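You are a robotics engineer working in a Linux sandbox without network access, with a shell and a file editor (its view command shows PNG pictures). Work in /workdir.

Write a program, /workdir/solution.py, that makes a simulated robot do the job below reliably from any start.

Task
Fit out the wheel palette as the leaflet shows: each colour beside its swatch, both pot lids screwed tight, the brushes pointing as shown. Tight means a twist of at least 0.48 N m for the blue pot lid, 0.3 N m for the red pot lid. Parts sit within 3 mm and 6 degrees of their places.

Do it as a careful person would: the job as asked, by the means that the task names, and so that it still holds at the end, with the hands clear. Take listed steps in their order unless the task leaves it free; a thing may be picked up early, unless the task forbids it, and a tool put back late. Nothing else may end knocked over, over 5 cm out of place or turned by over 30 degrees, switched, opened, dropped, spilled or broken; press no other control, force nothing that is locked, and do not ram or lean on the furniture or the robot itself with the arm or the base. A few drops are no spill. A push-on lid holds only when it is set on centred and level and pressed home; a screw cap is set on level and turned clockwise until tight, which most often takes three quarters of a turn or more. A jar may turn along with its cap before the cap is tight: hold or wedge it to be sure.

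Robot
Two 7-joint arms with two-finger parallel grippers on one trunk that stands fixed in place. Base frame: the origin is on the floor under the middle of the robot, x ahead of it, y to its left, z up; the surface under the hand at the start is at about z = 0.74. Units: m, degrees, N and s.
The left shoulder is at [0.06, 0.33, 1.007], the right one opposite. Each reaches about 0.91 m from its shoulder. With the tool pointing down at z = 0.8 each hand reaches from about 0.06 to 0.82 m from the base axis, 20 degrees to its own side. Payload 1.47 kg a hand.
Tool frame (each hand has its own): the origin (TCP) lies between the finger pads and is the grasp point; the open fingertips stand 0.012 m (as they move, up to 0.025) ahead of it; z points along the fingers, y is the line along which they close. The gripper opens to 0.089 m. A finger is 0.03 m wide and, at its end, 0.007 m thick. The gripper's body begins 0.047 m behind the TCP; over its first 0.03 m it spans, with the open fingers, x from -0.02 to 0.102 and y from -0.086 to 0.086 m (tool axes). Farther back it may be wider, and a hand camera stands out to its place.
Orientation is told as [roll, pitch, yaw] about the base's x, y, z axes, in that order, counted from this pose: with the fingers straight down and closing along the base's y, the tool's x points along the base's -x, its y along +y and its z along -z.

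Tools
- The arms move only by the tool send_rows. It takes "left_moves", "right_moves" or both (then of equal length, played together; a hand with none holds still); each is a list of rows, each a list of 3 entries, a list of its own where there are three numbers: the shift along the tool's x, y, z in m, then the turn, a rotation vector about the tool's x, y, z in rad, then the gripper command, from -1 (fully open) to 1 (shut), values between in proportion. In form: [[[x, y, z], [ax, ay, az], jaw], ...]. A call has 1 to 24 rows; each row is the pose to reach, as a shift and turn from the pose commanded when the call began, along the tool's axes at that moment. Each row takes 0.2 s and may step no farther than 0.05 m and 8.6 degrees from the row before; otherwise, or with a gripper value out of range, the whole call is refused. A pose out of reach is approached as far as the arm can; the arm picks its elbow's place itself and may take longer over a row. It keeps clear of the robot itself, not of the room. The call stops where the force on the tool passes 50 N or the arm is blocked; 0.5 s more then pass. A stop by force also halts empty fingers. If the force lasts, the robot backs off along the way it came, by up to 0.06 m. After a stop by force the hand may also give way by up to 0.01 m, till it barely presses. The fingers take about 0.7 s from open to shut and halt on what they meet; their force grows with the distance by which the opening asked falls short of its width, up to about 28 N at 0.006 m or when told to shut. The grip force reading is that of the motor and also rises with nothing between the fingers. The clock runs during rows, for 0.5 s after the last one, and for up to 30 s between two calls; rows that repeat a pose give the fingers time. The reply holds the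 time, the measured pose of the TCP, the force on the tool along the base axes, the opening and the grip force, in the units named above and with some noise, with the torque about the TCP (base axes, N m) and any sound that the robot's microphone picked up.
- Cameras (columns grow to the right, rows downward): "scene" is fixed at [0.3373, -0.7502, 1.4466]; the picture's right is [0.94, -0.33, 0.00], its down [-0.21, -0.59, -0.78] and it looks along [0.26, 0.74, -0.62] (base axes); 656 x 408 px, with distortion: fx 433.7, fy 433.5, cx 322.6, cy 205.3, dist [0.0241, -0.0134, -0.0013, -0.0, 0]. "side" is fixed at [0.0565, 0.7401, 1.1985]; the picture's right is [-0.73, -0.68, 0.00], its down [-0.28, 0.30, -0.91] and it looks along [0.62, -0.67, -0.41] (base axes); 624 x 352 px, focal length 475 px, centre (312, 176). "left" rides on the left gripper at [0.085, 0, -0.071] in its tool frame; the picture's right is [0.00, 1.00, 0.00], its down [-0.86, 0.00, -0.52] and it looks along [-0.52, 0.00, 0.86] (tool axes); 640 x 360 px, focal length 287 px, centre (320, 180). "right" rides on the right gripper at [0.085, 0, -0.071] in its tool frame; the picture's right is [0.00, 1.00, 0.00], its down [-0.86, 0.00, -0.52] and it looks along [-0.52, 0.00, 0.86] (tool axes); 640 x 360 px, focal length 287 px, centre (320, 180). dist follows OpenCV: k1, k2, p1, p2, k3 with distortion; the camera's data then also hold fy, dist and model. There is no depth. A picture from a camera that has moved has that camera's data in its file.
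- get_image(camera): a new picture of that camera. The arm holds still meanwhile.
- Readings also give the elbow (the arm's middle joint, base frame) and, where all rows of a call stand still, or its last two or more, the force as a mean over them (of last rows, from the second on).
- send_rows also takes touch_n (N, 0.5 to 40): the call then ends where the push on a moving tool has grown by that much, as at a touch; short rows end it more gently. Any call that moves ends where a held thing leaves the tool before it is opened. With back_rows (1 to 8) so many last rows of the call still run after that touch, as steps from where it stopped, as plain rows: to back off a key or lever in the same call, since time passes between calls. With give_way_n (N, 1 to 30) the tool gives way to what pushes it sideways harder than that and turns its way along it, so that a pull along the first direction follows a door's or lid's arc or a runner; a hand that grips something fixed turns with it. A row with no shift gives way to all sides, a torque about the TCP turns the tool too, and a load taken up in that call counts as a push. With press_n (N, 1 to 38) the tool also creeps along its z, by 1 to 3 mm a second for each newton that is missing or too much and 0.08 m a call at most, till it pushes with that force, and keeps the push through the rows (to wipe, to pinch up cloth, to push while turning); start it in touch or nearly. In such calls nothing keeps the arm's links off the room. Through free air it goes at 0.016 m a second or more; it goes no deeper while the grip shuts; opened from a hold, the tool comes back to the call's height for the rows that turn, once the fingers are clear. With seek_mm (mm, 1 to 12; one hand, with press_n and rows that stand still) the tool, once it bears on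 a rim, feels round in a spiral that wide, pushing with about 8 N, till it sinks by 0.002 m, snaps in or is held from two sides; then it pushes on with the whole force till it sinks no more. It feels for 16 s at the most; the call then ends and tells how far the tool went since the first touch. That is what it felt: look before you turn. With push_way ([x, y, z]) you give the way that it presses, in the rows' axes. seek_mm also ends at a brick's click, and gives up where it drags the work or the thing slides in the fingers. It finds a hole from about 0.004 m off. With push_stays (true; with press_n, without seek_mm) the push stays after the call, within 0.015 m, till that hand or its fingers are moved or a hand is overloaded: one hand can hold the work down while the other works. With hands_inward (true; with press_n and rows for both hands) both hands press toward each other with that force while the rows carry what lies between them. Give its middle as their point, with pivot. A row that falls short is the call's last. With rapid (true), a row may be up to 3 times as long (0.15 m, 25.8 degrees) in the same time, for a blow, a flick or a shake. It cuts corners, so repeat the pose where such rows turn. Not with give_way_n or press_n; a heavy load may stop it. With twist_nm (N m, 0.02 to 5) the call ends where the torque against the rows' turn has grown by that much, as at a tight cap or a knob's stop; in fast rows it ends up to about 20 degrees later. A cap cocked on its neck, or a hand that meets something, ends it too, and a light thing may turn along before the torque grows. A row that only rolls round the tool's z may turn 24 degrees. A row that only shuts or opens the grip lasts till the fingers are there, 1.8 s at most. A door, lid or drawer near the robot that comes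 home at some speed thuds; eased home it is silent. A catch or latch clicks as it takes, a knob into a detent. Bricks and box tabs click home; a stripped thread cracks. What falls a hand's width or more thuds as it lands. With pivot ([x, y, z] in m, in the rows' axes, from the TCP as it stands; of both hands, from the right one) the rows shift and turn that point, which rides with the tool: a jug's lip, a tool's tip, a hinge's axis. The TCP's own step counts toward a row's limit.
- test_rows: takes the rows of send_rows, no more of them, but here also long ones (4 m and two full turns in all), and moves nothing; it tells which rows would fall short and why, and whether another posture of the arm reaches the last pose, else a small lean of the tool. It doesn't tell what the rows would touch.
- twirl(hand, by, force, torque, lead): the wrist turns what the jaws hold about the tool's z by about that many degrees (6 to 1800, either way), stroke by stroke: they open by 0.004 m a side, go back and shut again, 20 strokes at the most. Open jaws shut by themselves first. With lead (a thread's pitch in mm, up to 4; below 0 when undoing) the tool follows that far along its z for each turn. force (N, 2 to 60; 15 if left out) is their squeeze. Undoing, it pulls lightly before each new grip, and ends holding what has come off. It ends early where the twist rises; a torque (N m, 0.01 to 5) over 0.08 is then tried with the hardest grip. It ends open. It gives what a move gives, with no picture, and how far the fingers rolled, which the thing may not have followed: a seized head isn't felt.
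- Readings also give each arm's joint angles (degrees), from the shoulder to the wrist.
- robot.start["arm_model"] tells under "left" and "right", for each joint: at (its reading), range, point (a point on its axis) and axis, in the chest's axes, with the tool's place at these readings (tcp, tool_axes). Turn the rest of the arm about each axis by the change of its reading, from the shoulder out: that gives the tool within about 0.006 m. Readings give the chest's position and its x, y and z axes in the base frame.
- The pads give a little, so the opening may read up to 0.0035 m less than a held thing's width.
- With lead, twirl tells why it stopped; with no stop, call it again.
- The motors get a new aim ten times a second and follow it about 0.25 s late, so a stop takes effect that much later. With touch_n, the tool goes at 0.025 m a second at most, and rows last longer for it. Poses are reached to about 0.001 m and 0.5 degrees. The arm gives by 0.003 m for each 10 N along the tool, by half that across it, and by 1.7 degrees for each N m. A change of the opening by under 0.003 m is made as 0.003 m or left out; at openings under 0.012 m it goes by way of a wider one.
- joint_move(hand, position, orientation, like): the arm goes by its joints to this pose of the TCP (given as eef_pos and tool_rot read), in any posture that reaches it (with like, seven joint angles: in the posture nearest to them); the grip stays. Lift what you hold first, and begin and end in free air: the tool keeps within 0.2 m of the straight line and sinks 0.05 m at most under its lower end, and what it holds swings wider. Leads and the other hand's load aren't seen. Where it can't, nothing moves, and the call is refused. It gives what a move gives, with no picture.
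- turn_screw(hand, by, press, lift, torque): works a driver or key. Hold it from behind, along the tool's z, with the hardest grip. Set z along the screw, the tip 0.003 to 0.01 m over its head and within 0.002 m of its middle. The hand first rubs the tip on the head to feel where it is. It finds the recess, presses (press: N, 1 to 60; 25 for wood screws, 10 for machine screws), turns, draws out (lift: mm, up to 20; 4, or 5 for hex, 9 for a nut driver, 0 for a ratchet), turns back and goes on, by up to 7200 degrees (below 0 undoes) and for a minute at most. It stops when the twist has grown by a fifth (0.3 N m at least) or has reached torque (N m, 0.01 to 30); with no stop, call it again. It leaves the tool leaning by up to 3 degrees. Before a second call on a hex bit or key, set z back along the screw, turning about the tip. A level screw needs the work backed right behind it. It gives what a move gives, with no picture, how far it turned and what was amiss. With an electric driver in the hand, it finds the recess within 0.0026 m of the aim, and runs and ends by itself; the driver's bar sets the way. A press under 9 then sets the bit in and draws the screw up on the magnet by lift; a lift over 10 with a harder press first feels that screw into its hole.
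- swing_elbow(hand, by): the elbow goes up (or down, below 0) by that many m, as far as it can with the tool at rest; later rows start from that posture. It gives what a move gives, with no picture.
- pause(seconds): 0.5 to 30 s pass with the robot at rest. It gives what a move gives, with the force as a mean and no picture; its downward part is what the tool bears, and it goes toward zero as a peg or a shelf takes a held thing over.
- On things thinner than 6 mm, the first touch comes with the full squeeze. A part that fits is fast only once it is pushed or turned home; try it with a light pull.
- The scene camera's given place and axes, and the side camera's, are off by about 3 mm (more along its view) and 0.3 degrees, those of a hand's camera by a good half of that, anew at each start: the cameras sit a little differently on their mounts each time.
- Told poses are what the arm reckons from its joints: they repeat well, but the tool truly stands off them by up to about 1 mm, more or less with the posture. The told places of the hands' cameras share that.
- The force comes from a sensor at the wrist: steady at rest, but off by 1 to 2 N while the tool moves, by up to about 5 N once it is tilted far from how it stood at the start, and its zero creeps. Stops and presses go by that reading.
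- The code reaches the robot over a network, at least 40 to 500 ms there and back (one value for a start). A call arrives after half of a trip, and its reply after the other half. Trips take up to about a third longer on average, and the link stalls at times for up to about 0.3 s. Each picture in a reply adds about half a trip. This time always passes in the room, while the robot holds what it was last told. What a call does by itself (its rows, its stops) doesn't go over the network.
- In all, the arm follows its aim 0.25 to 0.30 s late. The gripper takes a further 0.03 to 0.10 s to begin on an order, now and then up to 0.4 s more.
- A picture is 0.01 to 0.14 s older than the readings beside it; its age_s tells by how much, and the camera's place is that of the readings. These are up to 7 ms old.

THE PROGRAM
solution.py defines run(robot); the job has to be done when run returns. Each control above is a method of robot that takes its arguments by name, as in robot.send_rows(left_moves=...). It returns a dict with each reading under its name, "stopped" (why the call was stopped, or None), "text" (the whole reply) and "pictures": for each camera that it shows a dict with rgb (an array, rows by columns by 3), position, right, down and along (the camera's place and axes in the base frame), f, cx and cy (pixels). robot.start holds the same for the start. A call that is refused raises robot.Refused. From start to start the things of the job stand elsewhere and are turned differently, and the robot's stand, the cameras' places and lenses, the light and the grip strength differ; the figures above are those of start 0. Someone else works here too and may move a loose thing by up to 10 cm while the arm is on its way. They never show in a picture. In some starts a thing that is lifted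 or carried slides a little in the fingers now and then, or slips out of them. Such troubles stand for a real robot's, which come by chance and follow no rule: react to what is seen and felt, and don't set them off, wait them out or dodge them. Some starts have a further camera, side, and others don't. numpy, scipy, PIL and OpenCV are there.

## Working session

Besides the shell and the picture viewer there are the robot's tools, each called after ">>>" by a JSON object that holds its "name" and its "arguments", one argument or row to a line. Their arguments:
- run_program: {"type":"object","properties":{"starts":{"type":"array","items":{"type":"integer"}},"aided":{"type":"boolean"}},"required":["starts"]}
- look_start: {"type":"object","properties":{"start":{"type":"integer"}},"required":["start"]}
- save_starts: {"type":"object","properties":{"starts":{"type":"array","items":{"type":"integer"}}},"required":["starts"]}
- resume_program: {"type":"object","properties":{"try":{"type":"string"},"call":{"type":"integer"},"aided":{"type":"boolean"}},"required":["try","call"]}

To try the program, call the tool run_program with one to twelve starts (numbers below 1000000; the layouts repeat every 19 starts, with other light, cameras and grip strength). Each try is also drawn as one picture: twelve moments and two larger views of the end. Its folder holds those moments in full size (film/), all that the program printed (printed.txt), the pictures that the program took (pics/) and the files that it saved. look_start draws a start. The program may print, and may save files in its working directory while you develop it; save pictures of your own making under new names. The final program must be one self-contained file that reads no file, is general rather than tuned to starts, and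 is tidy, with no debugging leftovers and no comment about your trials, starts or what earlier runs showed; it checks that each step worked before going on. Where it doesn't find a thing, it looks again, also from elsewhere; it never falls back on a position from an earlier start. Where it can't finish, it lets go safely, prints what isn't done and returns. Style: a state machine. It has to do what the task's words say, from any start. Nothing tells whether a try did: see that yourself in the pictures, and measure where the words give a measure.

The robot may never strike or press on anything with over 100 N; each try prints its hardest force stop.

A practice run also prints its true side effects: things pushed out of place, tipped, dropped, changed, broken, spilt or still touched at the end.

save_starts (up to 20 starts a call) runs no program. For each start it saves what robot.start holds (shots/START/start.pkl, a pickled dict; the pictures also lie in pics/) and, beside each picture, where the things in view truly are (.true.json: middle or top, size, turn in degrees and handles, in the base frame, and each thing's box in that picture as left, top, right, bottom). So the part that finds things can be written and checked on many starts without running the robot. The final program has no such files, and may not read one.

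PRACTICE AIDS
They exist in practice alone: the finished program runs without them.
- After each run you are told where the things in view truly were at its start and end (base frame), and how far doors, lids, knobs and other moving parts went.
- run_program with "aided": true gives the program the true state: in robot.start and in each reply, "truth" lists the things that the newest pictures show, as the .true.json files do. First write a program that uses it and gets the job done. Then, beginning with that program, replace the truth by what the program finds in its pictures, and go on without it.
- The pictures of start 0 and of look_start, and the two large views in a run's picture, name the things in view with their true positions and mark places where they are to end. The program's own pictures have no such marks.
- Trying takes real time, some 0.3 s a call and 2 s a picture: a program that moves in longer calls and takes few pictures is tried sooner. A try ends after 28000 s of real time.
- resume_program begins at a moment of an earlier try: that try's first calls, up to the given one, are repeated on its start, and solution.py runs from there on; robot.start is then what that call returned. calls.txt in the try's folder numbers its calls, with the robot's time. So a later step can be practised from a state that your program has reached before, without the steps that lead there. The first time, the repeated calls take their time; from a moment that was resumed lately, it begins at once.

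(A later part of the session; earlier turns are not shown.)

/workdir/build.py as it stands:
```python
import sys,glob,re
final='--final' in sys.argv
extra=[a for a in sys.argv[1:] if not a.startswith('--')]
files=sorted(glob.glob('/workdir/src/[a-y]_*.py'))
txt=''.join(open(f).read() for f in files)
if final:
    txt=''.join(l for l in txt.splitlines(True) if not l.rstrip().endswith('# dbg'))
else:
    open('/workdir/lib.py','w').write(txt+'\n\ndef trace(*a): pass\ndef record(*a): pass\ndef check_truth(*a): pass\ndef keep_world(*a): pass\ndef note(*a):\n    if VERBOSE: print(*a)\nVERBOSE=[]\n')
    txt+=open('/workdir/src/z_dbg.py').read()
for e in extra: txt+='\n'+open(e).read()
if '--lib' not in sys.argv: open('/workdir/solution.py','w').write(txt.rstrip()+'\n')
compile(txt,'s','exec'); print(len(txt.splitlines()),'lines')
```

```bash
cd /workdir && python build.py --final && wc -l solution.py && python an.py 025 2>&1 | head -120
```

```text
1850 lines
1850 solution.py
025_start13 grip 28  | yellow:P via17.2 a 0.6 S P via11.5 a 0.0 S P via17.3 a 1.8 S P via12.7 a -0.8 S P a 0.0 | pink:P via17.4 a -0.1 S P via10.8 a 0.9 S P via17.4 a 1.7 S P via13.2 a 0.2 S P a 0.3 | black:P via17.3 a 0.2 S P via13.0 a 0.2 S P a -0.1 | beige:P via17.7 a 0.6 S P via18.2 a -0.3 S P via17.5 a 0.8 S P via17.7 a 0.2 S P a -0.0 | mixing cup:P via13.8 a 0.8 S P via20.5 a 11.0 ASIDE S P via0.9 a 11.5 ASIDE a -0.3 P via13.7 a 8.9 ASIDE S P a 0.1 | red lid:P a -0.0 R T536:0.45 I || ne: red cake, orange cake, green cake, teal cake, blue cake, purple cake, grey cake, brown cake, blue pot, blue lid, tape roll, red brush, black brush
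025_start31 grip 28  | orange:P via17.3 a 0.4 S P via13.4 a -0.3 S P via17.3 a 0.4 S P via13.0 a -0.8 S P a 0.1 | pink:P via14.5 a 0.1 S P via13.0 a 0.3 S P via17.3 a 0.2 S P via12.8 a -0.5 S S P a -0.2 | green:P via17.4 a -0.0 S P via13.1 a -0.3 S P via17.3 a ASIDE S P via14.5 a -0.5 S P a 0.2 | grey:P via17.2 a 0.3 S P via12.7 a -0.9 S P via17.2 a 0.1 S P via11.7 a 0.0 S P a 0.1 | mixing cup:P via13.0 a 1.7 S P via25.1 a -1.7 S P via13.7 a -0.0 S P via18.5 a -0.0 S P a 0.2 | red pot:P a 8.2 0.1 | red lid:P a -0.1 R T538:0.46 I || e: red cake, yellow cake, teal cake, blue cake, purple cake, black cake, brown cake, beige cake, blue pot, blue lid, tape roll, red brush, black brush
025_start39 grip 28  | red:P via17.6 a 0.9 S P via11.9 a -0.2 S P via17.4 a 0.8 S P via14.6 a -0.9 S P a -0.1 | pink:P via14.6 a ASIDE S P via11.8 a -0.1 S P via17.4 a 0.3 S P via14.5 a -1.2 S P a 0.1 | black:P via12.8 a 0.1 S P via14.9 a -0.4 S P a 6.0 0.2 | brown:P via17.3 a -0.3 S P via12.6 a -0.5 S P via17.2 a 0.1 S P via14.2 a -0.2 S P a -0.1 | mixing cup:P via13.9 a 0.1 S P via18.4 a -0.8 S P via13.9 a 0.6 S P via18.4 a -0.5 S P a 4.5 4.5 6.6 6.8 4.7 ASIDE a -0.2 P a -0.0 | red lid:P via17.6 a -0.4 S P via11.6 a -0.6 S P via17.3 a 1.3 S P P P P P P P P P P P P I || ake, yellow cake, green cake, teal cake, blue cake, purple cake, grey cake, beige cake, red lid, blue pot, blue lid, tape roll, red brush, black brush
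025_start44 grip 28  | pink:P via17.4 S P via17.2 a -2.1 S P via12.7 a 0.2 S P via17.2 a 0.0 S P via12.7 a -0.6 S P a -0.1 | black:P via16.4 a -0.9 S P via13.4 a 0.3 S P a 4.7 5.6 0.3 | grey:P via17.4 a -0.3 S P via13.0 a -0.7 S P via17.2 a -0.4 S P via11.4 a -0.1 S P a 0.3 | beige:P via17.5 a 0.8 S P via11.8 a -0.7 S P via17.5 a -0.2 S P via11.6 a -0.4 S P a -0.1 | mixing cup:P via13.8 a 0.0 S P via10.9 a -1.0 S P S P S P S P S P S P S P S P S P S P S P S P S P S | red lid:P via20.6 a -0.9 S P via12.1 a -0.1 S P via17.3 a 0.4 S P via11.8 a -0.2 S P a -0.3 R T536:0.45 I || orange cake, yellow cake, green cake, teal cake, blue cake, purple cake, brown cake, mixing cup, blue pot, blue lid, tape roll, red brush, black brush
```

```bash
cd /workdir && ls runs | tail -12 && cat t41.py && cat x_flip.py
```

```text
023_start4
023_start8
024_start24
024_start26
024_start29
024_start31
024_start33
024_start35
025_start13
025_start31
025_start39
025_start44
import re,glob,collections,numpy as np
up=collections.defaultdict(list); down=[]; dec=collections.Counter(); ends=[]
for run in sorted(glob.glob('runs/02[1-4]*')):
    part=None; t=None; last={}
    for l in open(run+'/trace.txt'):
        if l[:1].isupper(): st,_,part=l.strip().partition(' '); t=None
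        m=re.search(r'TRUTH .* t (\d+) (\d+)',l)
        if m:
            t=int(m.group(2))
            if st=='CHECK': last[part]=t
        m=re.match(r'\s+recess (\S+) (\S+)',l)
        if m and t is not None and m.group(1)!='None' and 'cake' in part:
            c,lim=float(m.group(1)),float(m.group(2))
            (up[part].append(c) if t<90 else down.append((part[:4],c)))
            if lim==0.15: dec[('up' if t<90 else 'down','flip' if c<lim else 'keep')]+=1
    ends+=[(run[5:],p,t) for p,t in last.items() if t>20]
for p,c in up.items(): print(p,len(c),np.percentile(c,[0,10,50]).round(2),round(np.mean(np.array(c)<.15),2))
print(down); print(dec); print(ends)
# practice only: has some parts turned over first, and puts an error into the seats
def prepare(job):
    rng = np.random.default_rng(int(abs(job.arms[0].pose[:3, 3]).sum() * 1e6) + 1)
    cakes = [p for p in job.world.parts if p.shape is CAKE]
    flip = [cakes[0]] + [cakes[k + 1] for k in rng.choice(11, 3, replace=False)] + [p for p in job.world.parts if p.shape is CUP or p.name == 'red lid']
    work = flip + [p for p in job.world.parts if p.name == 'red pot']
    survey = Job.survey
    def flipping(self):
        state = survey(self)
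        for p in self.world.parts:
            if p not in work:
                p.attempts = 99
            if p in flip and p.pose is not None:
                p.pose = p.shape.reversed(p.pose)
        note('   flips', [p.name for p in flip])
        return state
    Job.survey = flipping
    Job.inspect = lambda self: (self.look_around(self.world.palette[:3, 3], (40, 130, 220), 0.2), State.FINISH)[1]
```

```bash
cd /workdir && cat src/f_job.py
```

```text
# ---------------------------------------------------------------------------- the job

TOUCH, LIGHT_TOUCH = 5.0, 3.0   # N, at which a descent ends
MOST_ATTEMPTS = 15              # for each part
MOST_DESCENTS = 5               # in each attempt to seat it
THREAD_FRICTION = 0.04          # N m of the twist that don't tighten a lid
TWIST_MARGIN = 0.11             # N m over the least twist that counts as tight
BEARING_TWIST = 0.1             # N m, from which a lid counts as bearing on its pot
LONGEST_TURN = 840.0            # a lid that is still loose after this hasn't caught its thread


class State(enum.Enum):
    FIND_PALETTE = "find_palette"
    SURVEY = "survey"
    CHOOSE = "choose"
    SEARCH = "search"
    EXAMINE = "examine"
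    PLAN = "plan"
    MAKE_ROOM = "make_room"
    APPROACH = "approach"
    GRASP = "grasp"
    CARRY = "carry"
    ALIGN = "align"
    SEAT = "seat"
    SET_ASIDE = "set_aside"
    RELEASE = "release"
    CHECK = "check"
    REACH_LID = "reach_lid"
    TURN_LID = "turn_lid"
    INSPECT = "inspect"
    FINISH = "finish"
    DONE = "done"


class Job:
    """The state machine: each state is a method that gives the next state."""

    def __init__(self, robot):
        self.arms = Arm(robot, "left"), Arm(robot, "right")
        self.arm = self.arms[0]       # the arm at work; the other one is parked
        self.world = World()
        self.part = None              # the part in work
        self.transfer = self.stroke = None
        self.held = None              # the part's pose in the tool's frame while it is held
        self.wobble = LOCKED          # how unsure its tilt in the fingers is
        self.views = []
        self.inspections = 0

    @property
    def arms_in_turn(self):
        return sorted(self.arms, key=lambda arm: arm is not self.arm)

    # Motions

    def travel(self, goal, opening=None):
        """Go up, and on to the goal or, if that is low, to a safe height over it."""
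        arm = self.arm
        relief = self.world.relief()
        points = [gripper_points(width, 0.0) for width in (arm.width, opening or arm.width)]
        if self.held is not None:
            points.append(apply(self.held, self.part.shape.hull))

        def lift(poses):
            return lift_for(poses, np.vstack(points), relief, self.world.table)

        end = raised(goal, lift([goal]))
        if not np.allclose(arm.aim[:2], goal[:2], atol=0.003):
            if lift([arm.aim]) > 0.001 and not arm.move(raised(arm.aim, lift([arm.aim]))):
                return False
            arm.opening = opening or arm.opening
            extra = lift(arm.path(end, 0.012))
            if extra > 0.002 and not (arm.move(raised(arm.aim, extra)) and arm.move(raised(end, extra))):
                return False
        arrived = arm.settle_at(end)
        if opening and opening != arm.opening:
            arm.set_opening(opening)
        return arrived

    def park(self):
        """Take the arm at work out of the way and into its plain posture; tells whether it got there."""
        arm = self.arm
        for _ in range(4):
            parked = self.travel(arm.compose((0.3, 0.6 * arm.sign, 1.0), 45))
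            if parked and arm.wound < 25:
                break
            if parked:
                arm.unwind()
        return parked

    def use(self, arm):
        """Put this arm to work, unless the other one can't get out of its way."""
        if (arm is not self.arm or arm.wound > 70) and self.park():
            self.arm = arm
        return arm is self.arm

    def look_from(self, pose):
        self.travel(pose, FULL_OPENING if self.held is None else None)
        return self.arm.look()

    def look_around(self, point, rolls, height):
        point = np.append(point[:2], self.world.table + MAT_THICKNESS)
        return [self.look_from(self.arm.viewpoint(point, roll, self.world.table + height)) for roll in rolls]

    def sweep(self):
        """Pictures of the palette and of the table on both sides of it, by both hands."""
        centre, views = self.world.palette[:3, 3], []
        for arm in self.arms_in_turn:
            if not self.use(arm):
                continue
            views += self.look_around(centre, (250, 140, 35), 0.155)
            for ahead, aside, roll in ((-0.18, 0.2, 50), (-0.15, 0.4, 50), (0.04, 0.38, 90), (0.04, 0.24, 90)):
                views += self.look_around(centre + (ahead, arm.sign * aside, 0.0), (roll,), 0.22)
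        return views

    def feel_rim(self, point):
        """Press a little on the part; gives the level way from this point to where it bears."""
        arm = self.arm
        arm.follow([arm.aim] * 3)
        before = arm.load(point)
        arm.follow([raised(arm.aim, -0.0022)] * 4)
        force, torque = arm.load(point) - before
        note('   rim', np.round(force, 1), np.round(np.cross(force, torque) / dot(force, force) * 1e3))  # dbg
        return np.cross(force, torque) * (1, 1, 0) / max(dot(force, force), 4.0)

    # Tests

    def whole_table(self):
        centre = self.world.mat[:2, 3]
        return centre - (0.36, 0.52), centre + (0.24, 0.52)

    def holds(self):
        return abs(self.arm.width - self.part.shape.grip_width) < 0.004

    def height_over(self, pose):
        return self.arm.pose[2, 3] - pose[2, 3]

    def palette_gone(self, views):
        wheel = apply(self.world.palette, HUB + circle(0.05, count=12))
        showing = [view for view in views if view.shows(wheel).mean() > 0.7]
        return bool(showing) and not track_palette(self.world, showing)

    def lost(self):
        """The part is no longer in the fingers; it is looked for under the hand."""
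        note('LOST', self.part.name)  # dbg
        self.part.pose, self.held = self.arm.pose @ self.held, None
        self.part.tumbled = True
        self.arm.set_opening(self.part.shape.grip_width + PLACE_PLAY)
        return State.SEARCH

    # States

    def find_palette(self):
        """Look down on the table from one place after another until the palette shows."""
        world, views = self.world, []
        for arm in self.arms[::-1] if self.held is None else (self.arm,):
            if not self.use(arm):
                continue
            for x, y, roll in ((0.46, 0.08, 35), (0.52, -0.05, 80), (0.5, 0.25, 60), (0.38, 0.05, 80)):
                views.append(self.look_from(arm.compose((x, arm.sign * y, world.table + 0.23), roll)))
                pose = find_palette(views, world.table + MAT_THICKNESS + PLATE_THICKNESS)
                if pose is not None:
                    world.move_palette(pose)
                    self.views = views
                    return State.SURVEY if world.mat is None else State.CHOOSE if self.held is None else State.CARRY
        return State.FINISH

    def survey(self):
        """Set the cameras right on the palette, then find the mat and all parts."""
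        world, views = self.world, self.views + self.sweep()
        world.palette = calibrate(world.palette, views, world.relief())
        world.mat = find_mat(views, world.table + MAT_THICKNESS, world.relief())
        note('calibrated', np.round(world.palette[:3, 3], 4), round(bearing(world.palette[:3, 0]), 2))  # dbg
        update_parts(world, views, *self.whole_table(), on_plate=False)
        return State.CHOOSE

    def choose(self):
        """Take up the next part of the earliest step, from the far side of the palette to the near."""
        waiting = [part for part in self.world.parts
                   if not part.done and part.attempts < MOST_ATTEMPTS and (part.pot is None or part.pot.done)]
        waiting = [part for part in waiting if part.makes_way not in waiting] or waiting
        if not waiting:
            return State.INSPECT
        self.part = part = min(waiting, key=lambda part: (part.step, part.attempts // 6, -self.world.goal(part)[0, 3]))
        part.attempts += 1
        if part.pose is None:
            return State.SEARCH
        if part.tumbled and part.shape.mouth and tilt_of(part.shape, part.pose) < 4:
            return State.EXAMINE
        return State.REACH_LID if part.seated else State.PLAN

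    def search(self):
        """Look again around the part's last pose, and failing that over the whole table."""
        world, part = self.world, self.part
        if part.pose is not None:
            centre, axis = part.middle, part.pose[:3, 2]
            views = self.look_around(centre, (40, 130, 220), 0.18)
            part.doubt()
            if self.palette_gone(views):
                return State.FIND_PALETTE
            update_parts(world, views, centre[:2] - 0.17, centre[:2] + 0.17, on_plate=True)
            if part.pose is not None and part.shape.mouth and dot(axis, part.pose[:3, 2]) < -0.8:
                part.pose = part.shape.reversed(part.pose)     # the outline doesn't tell its faces apart
        if part.pose is None:
            views = self.sweep()
            if self.palette_gone(views):
                return State.FIND_PALETTE
            update_parts(world, views, *self.whole_table(), on_plate=True)
        if part.pose is None:
            part.attempts += MOST_ATTEMPTS // 3
        return State.CHOOSE

    def examine(self):
        """See from three sides which face is up. After each finding of the wrong one, the next must be clearer."""
        world, part, contrasts = self.world, self.part, []
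        self.use(min(self.arms, key=lambda arm: np.linalg.norm(arm.shoulder - part.middle)))
        for roll in (40, 130, 220):
            view = self.look_from(self.arm.viewpoint(part.middle, roll, part.middle[2] + 0.06, lead=0.01))
            pose = sight(world, part, part.pose, [view])
            if pose is not None and 25 < angle_between(view.eye - part.middle, UP) < 58:
                contrasts.append(recess_contrast(part, pose, view))
        note('   recess', np.round(contrasts, 2), round(part.recess_limit, 2))  # dbg
        check_truth(self, 'examined')  # dbg
        if not contrasts and part.attempts % 3:
            return State.SEARCH
        if contrasts and part.shape.mouth * (np.mean(contrasts) - part.recess_limit) < 0:
            part.pose, part.recess_limit = part.shape.reversed(part.pose), (part.recess_limit + np.mean(contrasts)) / 2
        else:
            part.tumbled = False
        return State.PLAN

    def plan(self):
        self.transfer = plan_part(self.arms_in_turn, self.world, self.part, self.world.relief(self.part))
        return State.APPROACH if self.transfer else State.SEARCH if self.part.attempts < 4 else State.MAKE_ROOM

    def make_room(self):
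        """No grasp fits: set the neighbour that is in the way aside, until this part is done."""
        room = plan_room(self.arms_in_turn, self.world, self.part)
        if room is None:
            return State.SEARCH
        neighbour, self.transfer = room
        neighbour.makes_way, self.part = self.part, neighbour
        return State.APPROACH

    def approach(self):
        """Hover over the part, see that it is still there and aim the grasp anew."""
        world, part, transfer = self.world, self.part, self.transfer
        if not (self.use(transfer.arm) and self.travel(transfer.pick, part.shape.grip_width + PICK_PLAY)):
            self.park()
            return State.CHOOSE
        view, relief = self.arm.look(), world.relief(part)
        pose = sight(world, part, part.pose, [view])
        if pose is None:
            return State.SEARCH
        views = [view] + part.views[:3]
        refined, score = match_part(part, pose, views, relief)
        alike = angle_between(refined[:3, 2], pose[:3, 2]) < 40
        part.pose, part.views = refined if alike and score > 0.4 else pose, views
        check_truth(self, 'sighted')  # dbg
        self.transfer = plan_transfer([self.arm], part.shape, part.pose, [transfer.goal], relief)
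        if self.transfer is None:
            return State.CHOOSE
        self.transfer.final = transfer.final
        note('   plan', self.arm.side, int(transfer.final), round(self.transfer.cost, 1), [round(angle_between(p[:3, 2], -UP)) for p in (self.transfer.pick, self.transfer.place)])  # dbg
        return State.GRASP

    def grasp(self):
        arm, part, pick = self.arm, self.part, self.transfer.pick
        if not self.travel(pick, part.shape.grip_width + PICK_PLAY):
            return State.CHOOSE
        arm.move(pick, 0.02, touch_n=TOUCH)
        arm.misses.append(pick)
        if self.height_over(pick) > 0.002:
            return State.SEARCH
        arm.set_opening(0.0)
        if not self.holds():
            arm.set_opening(part.shape.grip_width + PICK_PLAY)
            return State.SEARCH
        arm.misses.clear()
        lag = (arm.pose - pick)[:3, 3]
        self.held = np.linalg.inv(shift(*lag - pick[:3, 1] * dot(lag, pick[:3, 1])) @ pick) @ part.pose
        self.wobble = 3.0 if tilt_of(part.shape, part.pose) > 3 else LOCKED
        part.tumbled |= tilt_of(part.shape, part.pose) > 50
        self.world.put(part, None)
        return State.CARRY

    def carry(self):
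        arrived = self.travel(self.transfer.place)
        if not arrived and self.holds():
            arrived = self.park() and self.holds() and self.travel(self.transfer.place)
        if not self.holds():
            return self.lost()
        return State.ALIGN if arrived else State.SET_ASIDE

    def align(self):
        """See in one picture how the part lies in the fingers and where its seat is."""
        world, part, arm, transfer = self.world, self.part, self.arm, self.transfer
        view = arm.look()
        pose = fit_held(part.shape, view.tool @ self.held, view, self.wobble)
        self.held = np.linalg.inv(view.tool) @ pose
        check_truth(self, 'held', pose)  # dbg
        if transfer.final:
            for solid in part.shape.solids:
                view.mask(apply(pose, solid))
            if not track_palette(world, [view], part.place[:3, 3] * (1, 1, 0), 0.06):
                part.attempts += 1
                return State.FIND_PALETTE if part.attempts < MOST_ATTEMPTS else State.SET_ASIDE
            transfer.goal = world.goal(part)
        place = place_for(arm, part.shape, self.held, transfer.goal, world.relief())
        if place is None:
            return State.SET_ASIDE
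        transfer.place = place
        near = np.hypot(*(place - arm.aim)[:2, 3]) < 0.015 and np.linalg.norm(difference(arm.aim, place)[1]) < 8
        part.attempts += not near
        return State.SEAT if near or part.attempts > MOST_ATTEMPTS else State.CARRY

    def seat(self):
        """Lower the part until it bears; while that is on the rim, lift it and try the likeliest other offset."""
        arm, part, transfer = self.arm, self.part, self.transfer
        depth, play = (part.depth, 0.5 * part.depth) if transfer.final else (0.0, 0.008)
        foot, axes = transfer.goal[:3, 3] + depth * UP, self.world.palette[:3, :3]
        seating, drift = Seating(part.shape), np.zeros(3)
        self.travel(transfer.place)
        for _ in range(MOST_DESCENTS):
            aim = seating.likeliest() - drift
            place = shift(*axes[:, :2] @ aim[:2]) @ about(foot, turn(UP * aim[2])) @ transfer.place
            if arm.settle_at(raised(place, depth + 0.002), touch_n=TOUCH):
                arm.move(raised(place, -0.012), 0.0008, touch_n=LIGHT_TOUCH)
            gap, moved = self.height_over(place), arm.pose @ np.linalg.inv(transfer.place)
            offset = np.append((apply(moved, transfer.goal[:3, 3]) - foot) @ axes[:, :2], rotation_of(moved)[2])
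            note('   gap', round(gap * 1e3, 1), np.round(offset * (1e3, 1e3, 1), 1))  # dbg
            if not self.holds():
                return self.lost()
            if gap < play:
                return State.RELEASE
            if gap > depth + 0.003:
                break
            play, drift = max(play, gap - 0.6 * depth), 0.6 * drift + 0.4 * (offset - aim) * (1, 1, 0)
            seating.touched(offset, np.zeros(3) if part.shape.lying else self.feel_rim(foot) @ axes)
            arm.move(raised(arm.aim, 0.004))
        if depth < gap < depth + 0.003:     # it hangs lower in the fingers than was thought
            self.held = np.linalg.inv(transfer.place) @ raised(transfer.place @ self.held, depth - gap)
        part.attempts, self.wobble = part.attempts + 1, 3.0
        return State.SET_ASIDE if part.attempts % 3 == 0 or part.attempts > MOST_ATTEMPTS else State.CARRY

    def set_aside(self):
        """Aim for a free spot, from which the part can be taken anew."""
        world, part, arm = self.world, self.part, self.arm
        relief, now = world.relief(), arm.aim @ self.held
        spots = free_spots(world, part, relief, (now[:3, 3],))
        part.attempts += not self.transfer.final
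        for spot in spots[part.attempts % 2:] if part.attempts < MOST_ATTEMPTS + 3 else ():
            place = place_for(arm, part.shape, self.held, spot, relief)
            if place is not None:
                self.transfer = Transfer(arm, None, place, spot, 0.0, False)
                return State.CARRY
        spot = spots[0] if spots else now
        spot = resting(part.shape, shift(*(spot - now)[:2, 3]) @ now, relief.height(spot[:3, 3]))
        self.travel(spot @ np.linalg.inv(self.held))
        arm.move(raised(spot @ np.linalg.inv(self.held), -0.005), 0.004, touch_n=TOUCH)
        self.transfer = Transfer(arm, None, arm.aim, spot, 0.0, False)
        return State.RELEASE

    def release(self):
        part, goal = self.part, self.transfer.goal
        self.arm.set_opening(part.shape.grip_width + PLACE_PLAY)
        self.held = None
        part.tumbled &= not self.transfer.final
        self.world.put(part, goal)
        if self.transfer.final:
            return State.CHECK
        return State.CHOOSE if abs(goal[2, 2]) > 0.99 else State.SEARCH     # it may have tipped or rolled

    def check(self):
        """See from above that the part sits in its place."""
        world, part = self.world, self.part
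        view = self.look_from(self.arm.aim)
        track_palette(world, [view], part.place[:3, 3] * (1, 1, 0), 0.06)
        pose = sight(world, part, world.goal(part), [view])
        if pose is None:
            return State.SEARCH
        world.put(part, pose, [view])
        check_truth(self, 'placed')  # dbg
        return State.CHOOSE

    def reach_lid(self):
        """Bring the open fingers round a lid that lies on its pot."""
        lid = self.part
        self.stroke = plan_stroke(self.arms_in_turn, lid, self.world.relief(lid))
        if self.stroke is None:
            return State.SEARCH
        start = self.stroke.pose(lid.pose, 0.0)
        if not (self.use(self.stroke.arm) and self.travel(start, LID.grip_width + PICK_PLAY)):
            self.park()
            return State.CHOOSE
        self.arm.move(start, 0.02, touch_n=TOUCH)
        return State.TURN_LID if self.height_over(start) < 0.002 else State.SEARCH

    def turn_lid(self):
        """One clockwise stroke: steadily while the lid runs freely, then in steps up to the twist asked for."""
        arm, lid, stroke = self.arm, self.part, self.stroke
        before, axis, angle, bears, stalls = lid.turned, lid.pose[:3, 3], 0.0, False, 0

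        def turn_to(*angles, **options):
            sunk = [lid.sunk(before + each) - lid.sunk(before) for each in angles]
            return arm.follow([raised(stroke.pose(lid.pose, a), -down) for a, down in zip(angles, sunk)], **options)

        turn_to(0.0, 0.0, 0.0)
        zero = arm.load(axis)
        arm.set_opening(0.0)
        if not self.holds():
            arm.set_opening(LID.grip_width + PICK_PLAY)
            return State.SEARCH
        while angle < stroke.span - 2 + 12 * bears and lid.twist < lid.torque + TWIST_MARGIN and stalls < 4:
            if bears:
                turn_to(*[angle + 2.0] * 4)
                twist = (arm.load(axis) - zero)[1, 2] - THREAD_FRICTION
                bears, stalls = twist > BEARING_TWIST / 2, stalls + 1 if twist < lid.twist + 0.02 else 0
                lid.twist = max(lid.twist, twist)
                note('   twist', round(before + angle), round(twist, 2))  # dbg
            else:
                bears = not turn_to(*np.arange(angle + 2, stroke.span + 1, 3.0), twist_nm=BEARING_TWIST)
            angle = -rotation_of(arm.aim @ np.linalg.inv(stroke.pose(lid.pose, 0.0)))[2]
        cocked = bears and before + angle < 120
        if cocked:
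            turn_to(*np.linspace(angle, 0.0, int(angle / 4) + 2))
        arm.set_opening(LID.grip_width + PICK_PLAY)
        lid.turned = before + angle
        note('   stroke', round(lid.turned), round(lid.twist, 2))  # dbg
        if cocked or (lid.turned > LONGEST_TURN and lid.twist < BEARING_TWIST):
            lid.seated, lid.turned, lid.twist = False, 0.0, 0.0
            return State.CHOOSE
        lid.pose = raised(lid.pose, lid.sunk(before) - lid.sunk(lid.turned))
        if lid.twist >= lid.torque + TWIST_MARGIN or stalls >= 4:
            return State.CHECK
        arm.follow([stroke.pose(lid.pose, each) for each in np.linspace(angle, 0.0, int(angle / 7.5) + 2)[1:]])
        return State.TURN_LID

    def inspect(self):
        """Look the whole palette over once more; what has left its place is taken up again."""
        world = self.world
        self.inspections += 1
        views = self.look_around(world.palette[:3, 3], (40, 130, 220), 0.2)
        if self.palette_gone(views):
            return State.FIND_PALETTE if self.inspections < 3 else State.FINISH
        update_parts(world, views, world.palette[:2, 3] - 0.22, world.palette[:2, 3] + 0.22, on_plate=True)
        if self.inspections >= 3 or all(part.done for part in world.parts):
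            return State.FINISH
        for part in world.parts:
            part.attempts = min(part.attempts, MOST_ATTEMPTS - 5)
        return State.CHOOSE

    def finish(self):
        if self.held is not None:
            self.part.attempts = max(self.part.attempts, MOST_ATTEMPTS)
            return State.SET_ASIDE
        self.park()
        missing = [part.name for part in self.world.parts if not part.done]
        print("Not done: " + ", ".join(missing) if missing else "The palette is fitted out.")
        return State.DONE


def run(robot):
    job, state = Job(robot), State.FIND_PALETTE
    prepare(job)  # dbg
    while state is not State.DONE:
        note(state.name, job.part.name if job.part else '')  # dbg
        state = getattr(job, state.value)()
```

```bash
cd /workdir && for s in 13 31 39 44; do echo == $s; grep -E "^EXAMINE|recess" -A1 runs/025_start$s/trace.txt | grep -E "EXAMINE|recess|TRUTH" | cut -c1-150; done | head -120
```

```text
== 13
EXAMINE yellow cake
   recess [0.01 0.02 0.01] 0.11
   TRUTH [-1.4  0.3 -0.1] t 0 180
EXAMINE yellow cake
   recess [0.05 0.23 0.22] 0.06
   TRUTH [-1.1 -0.2 -0.1] t 0 0
EXAMINE pink cake
   recess [0.02 0.04 0.01] 0.11
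EXAMINE pink cake
   recess [0.02 0.14 0.23] 0.07
   TRUTH [-0.8 -0.4 -0.1] t 0 0
EXAMINE black cake
   recess [0.18 0.18 0.14] 0.11
   TRUTH [-0.6 -0.2 -0.1] t 0 180
EXAMINE beige cake
   recess [0.02 0.03 0.02] 0.11
   TRUTH [-1.2 -0.2 -0.1] t 0 180
EXAMINE beige cake
   recess [0.14 0.26 0.24] 0.07
   TRUTH [-0.4  0.3 -0.1] t 0 0
EXAMINE mixing cup
   recess [0.01 0.   0.01] 0.11
   TRUTH [-1.2 -0.7 -0.1] t 0 180
EXAMINE mixing cup
   recess [0.16 0.6  0.63] 0.06
   TRUTH [-0.7 -0.3 -0.1] t 0 0
== 31
EXAMINE orange cake
   recess [0.02 0.06 0.06] 0.11
   TRUTH [-0.1 -0.3  0. ] t 0 180
EXAMINE orange cake
   recess [0.08 0.22 0.23] 0.08
   TRUTH [0.3 0.  0. ] t 0 0
EXAMINE pink cake
   recess [0.01 0.01 0.03] 0.11
   TRUTH [0.  0.2 0. ] t 0 180
EXAMINE pink cake
   recess [] 0.06
   TRUTH [-13.3  41.5   0. ] t 0 0
EXAMINE pink cake
   recess [0.12 0.3  0.26] 0.06
   TRUTH [0.1 0.3 0. ] t 0 0
EXAMINE green cake
   recess [0.03 0.01 0.04] 0.11
   TRUTH [-0.2  0.5  0. ] t 0 180
EXAMINE green cake
   recess [0.13 0.31 0.37] 0.07
   TRUTH [-0.1 -0.5  0. ] t 0 0
EXAMINE grey cake
   recess [0.06 0.03 0.06] 0.11
   TRUTH [-1.   0.1  0. ] t 0 180
EXAMINE grey cake
   recess [0.32 0.68 0.65] 0.08
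   TRUTH [-0.7 -0.2  0. ] t 0 0
EXAMINE mixing cup
   recess [0.02 0.01 0.01] 0.11
   TRUTH [-0.1  1.   0. ] t 0 180
EXAMINE mixing cup
   recess [0.34 0.8  0.67] 0.06
   TRUTH [0.4 0.3 0. ] t 0 0
== 39
EXAMINE red cake
   recess [0.06 0.11 0.13] 0.11
   TRUTH [ 0.5 -0.1 -0.1] t 0 180
EXAMINE red cake
   recess [0.21 0.27 0.25] 0.11
   TRUTH [ 0.2 -0.7 -0.1] t 0 0
EXAMINE pink cake
   recess [0.05 0.01 0.04] 0.11
   TRUTH [-0.4 -0.1 -0.1] t 0 180
EXAMINE pink cake
   recess [0.22 0.21 0.25] 0.07
   TRUTH [-0.  -0.8 -0.1] t 0 0
EXAMINE black cake
   recess [0.05 0.19 0.43] 0.11
   TRUTH [-0.2 -0.2 -0.1] t 0 180
EXAMINE brown cake
   recess [0.06 0.14 0.09] 0.11
   TRUTH [-0.2  0.4 -0.1] t 0 180
EXAMINE brown cake
   recess [0.65 0.79 0.74] 0.1
   TRUTH [-0.5  0.3 -0.1] t 0 0
EXAMINE mixing cup
   recess [0.02 0.   0.01] 0.11
   TRUTH [ 0.  -0.2 -0.1] t 0 180
EXAMINE mixing cup
   recess [0.28 0.89 0.66] 0.06
   TRUTH [-0.7 -0.6 -0.1] t 0 0
EXAMINE red lid
   recess [0.45 0.55 0.81] 0.11
== 44
EXAMINE pink cake
   recess [0.03 0.03 0.04] 0.11
   TRUTH [0.1 0.9 0. ] t 0 180
EXAMINE pink cake
   recess [0.15 0.23 0.24] 0.07
   TRUTH [0.1 0.1 0. ] t 0 0
EXAMINE black cake
   recess [0.04 0.41 0.2 ] 0.11
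   TRUTH [0.1 0.6 0. ] t 0 180
EXAMINE grey cake
   recess [0.02 0.06 0.02] 0.11
   TRUTH [ 0.1 -0.   0. ] t 0 180
EXAMINE grey cake
   recess [0.25 0.26 0.34] 0.07
   TRUTH [-0.   0.6  0. ] t 0 0
EXAMINE beige cake
   recess [0.01 0.01 0.01] 0.11
   TRUTH [0.1 1.  0. ] t 0 180
EXAMINE beige cake
   recess [0.15 0.28 0.28] 0.06
   TRUTH [0.2 0.4 0. ] t 0 0
EXAMINE mixing cup
   recess [0.01 0.   0.05] 0.11
   TRUTH [0.4 0.8 0. ] t 0 180
EXAMINE red lid
   recess [0.3  0.55 0.45] 0.11
EXAMINE red lid
   recess [0.03 0.04 0.05] 0.27
```

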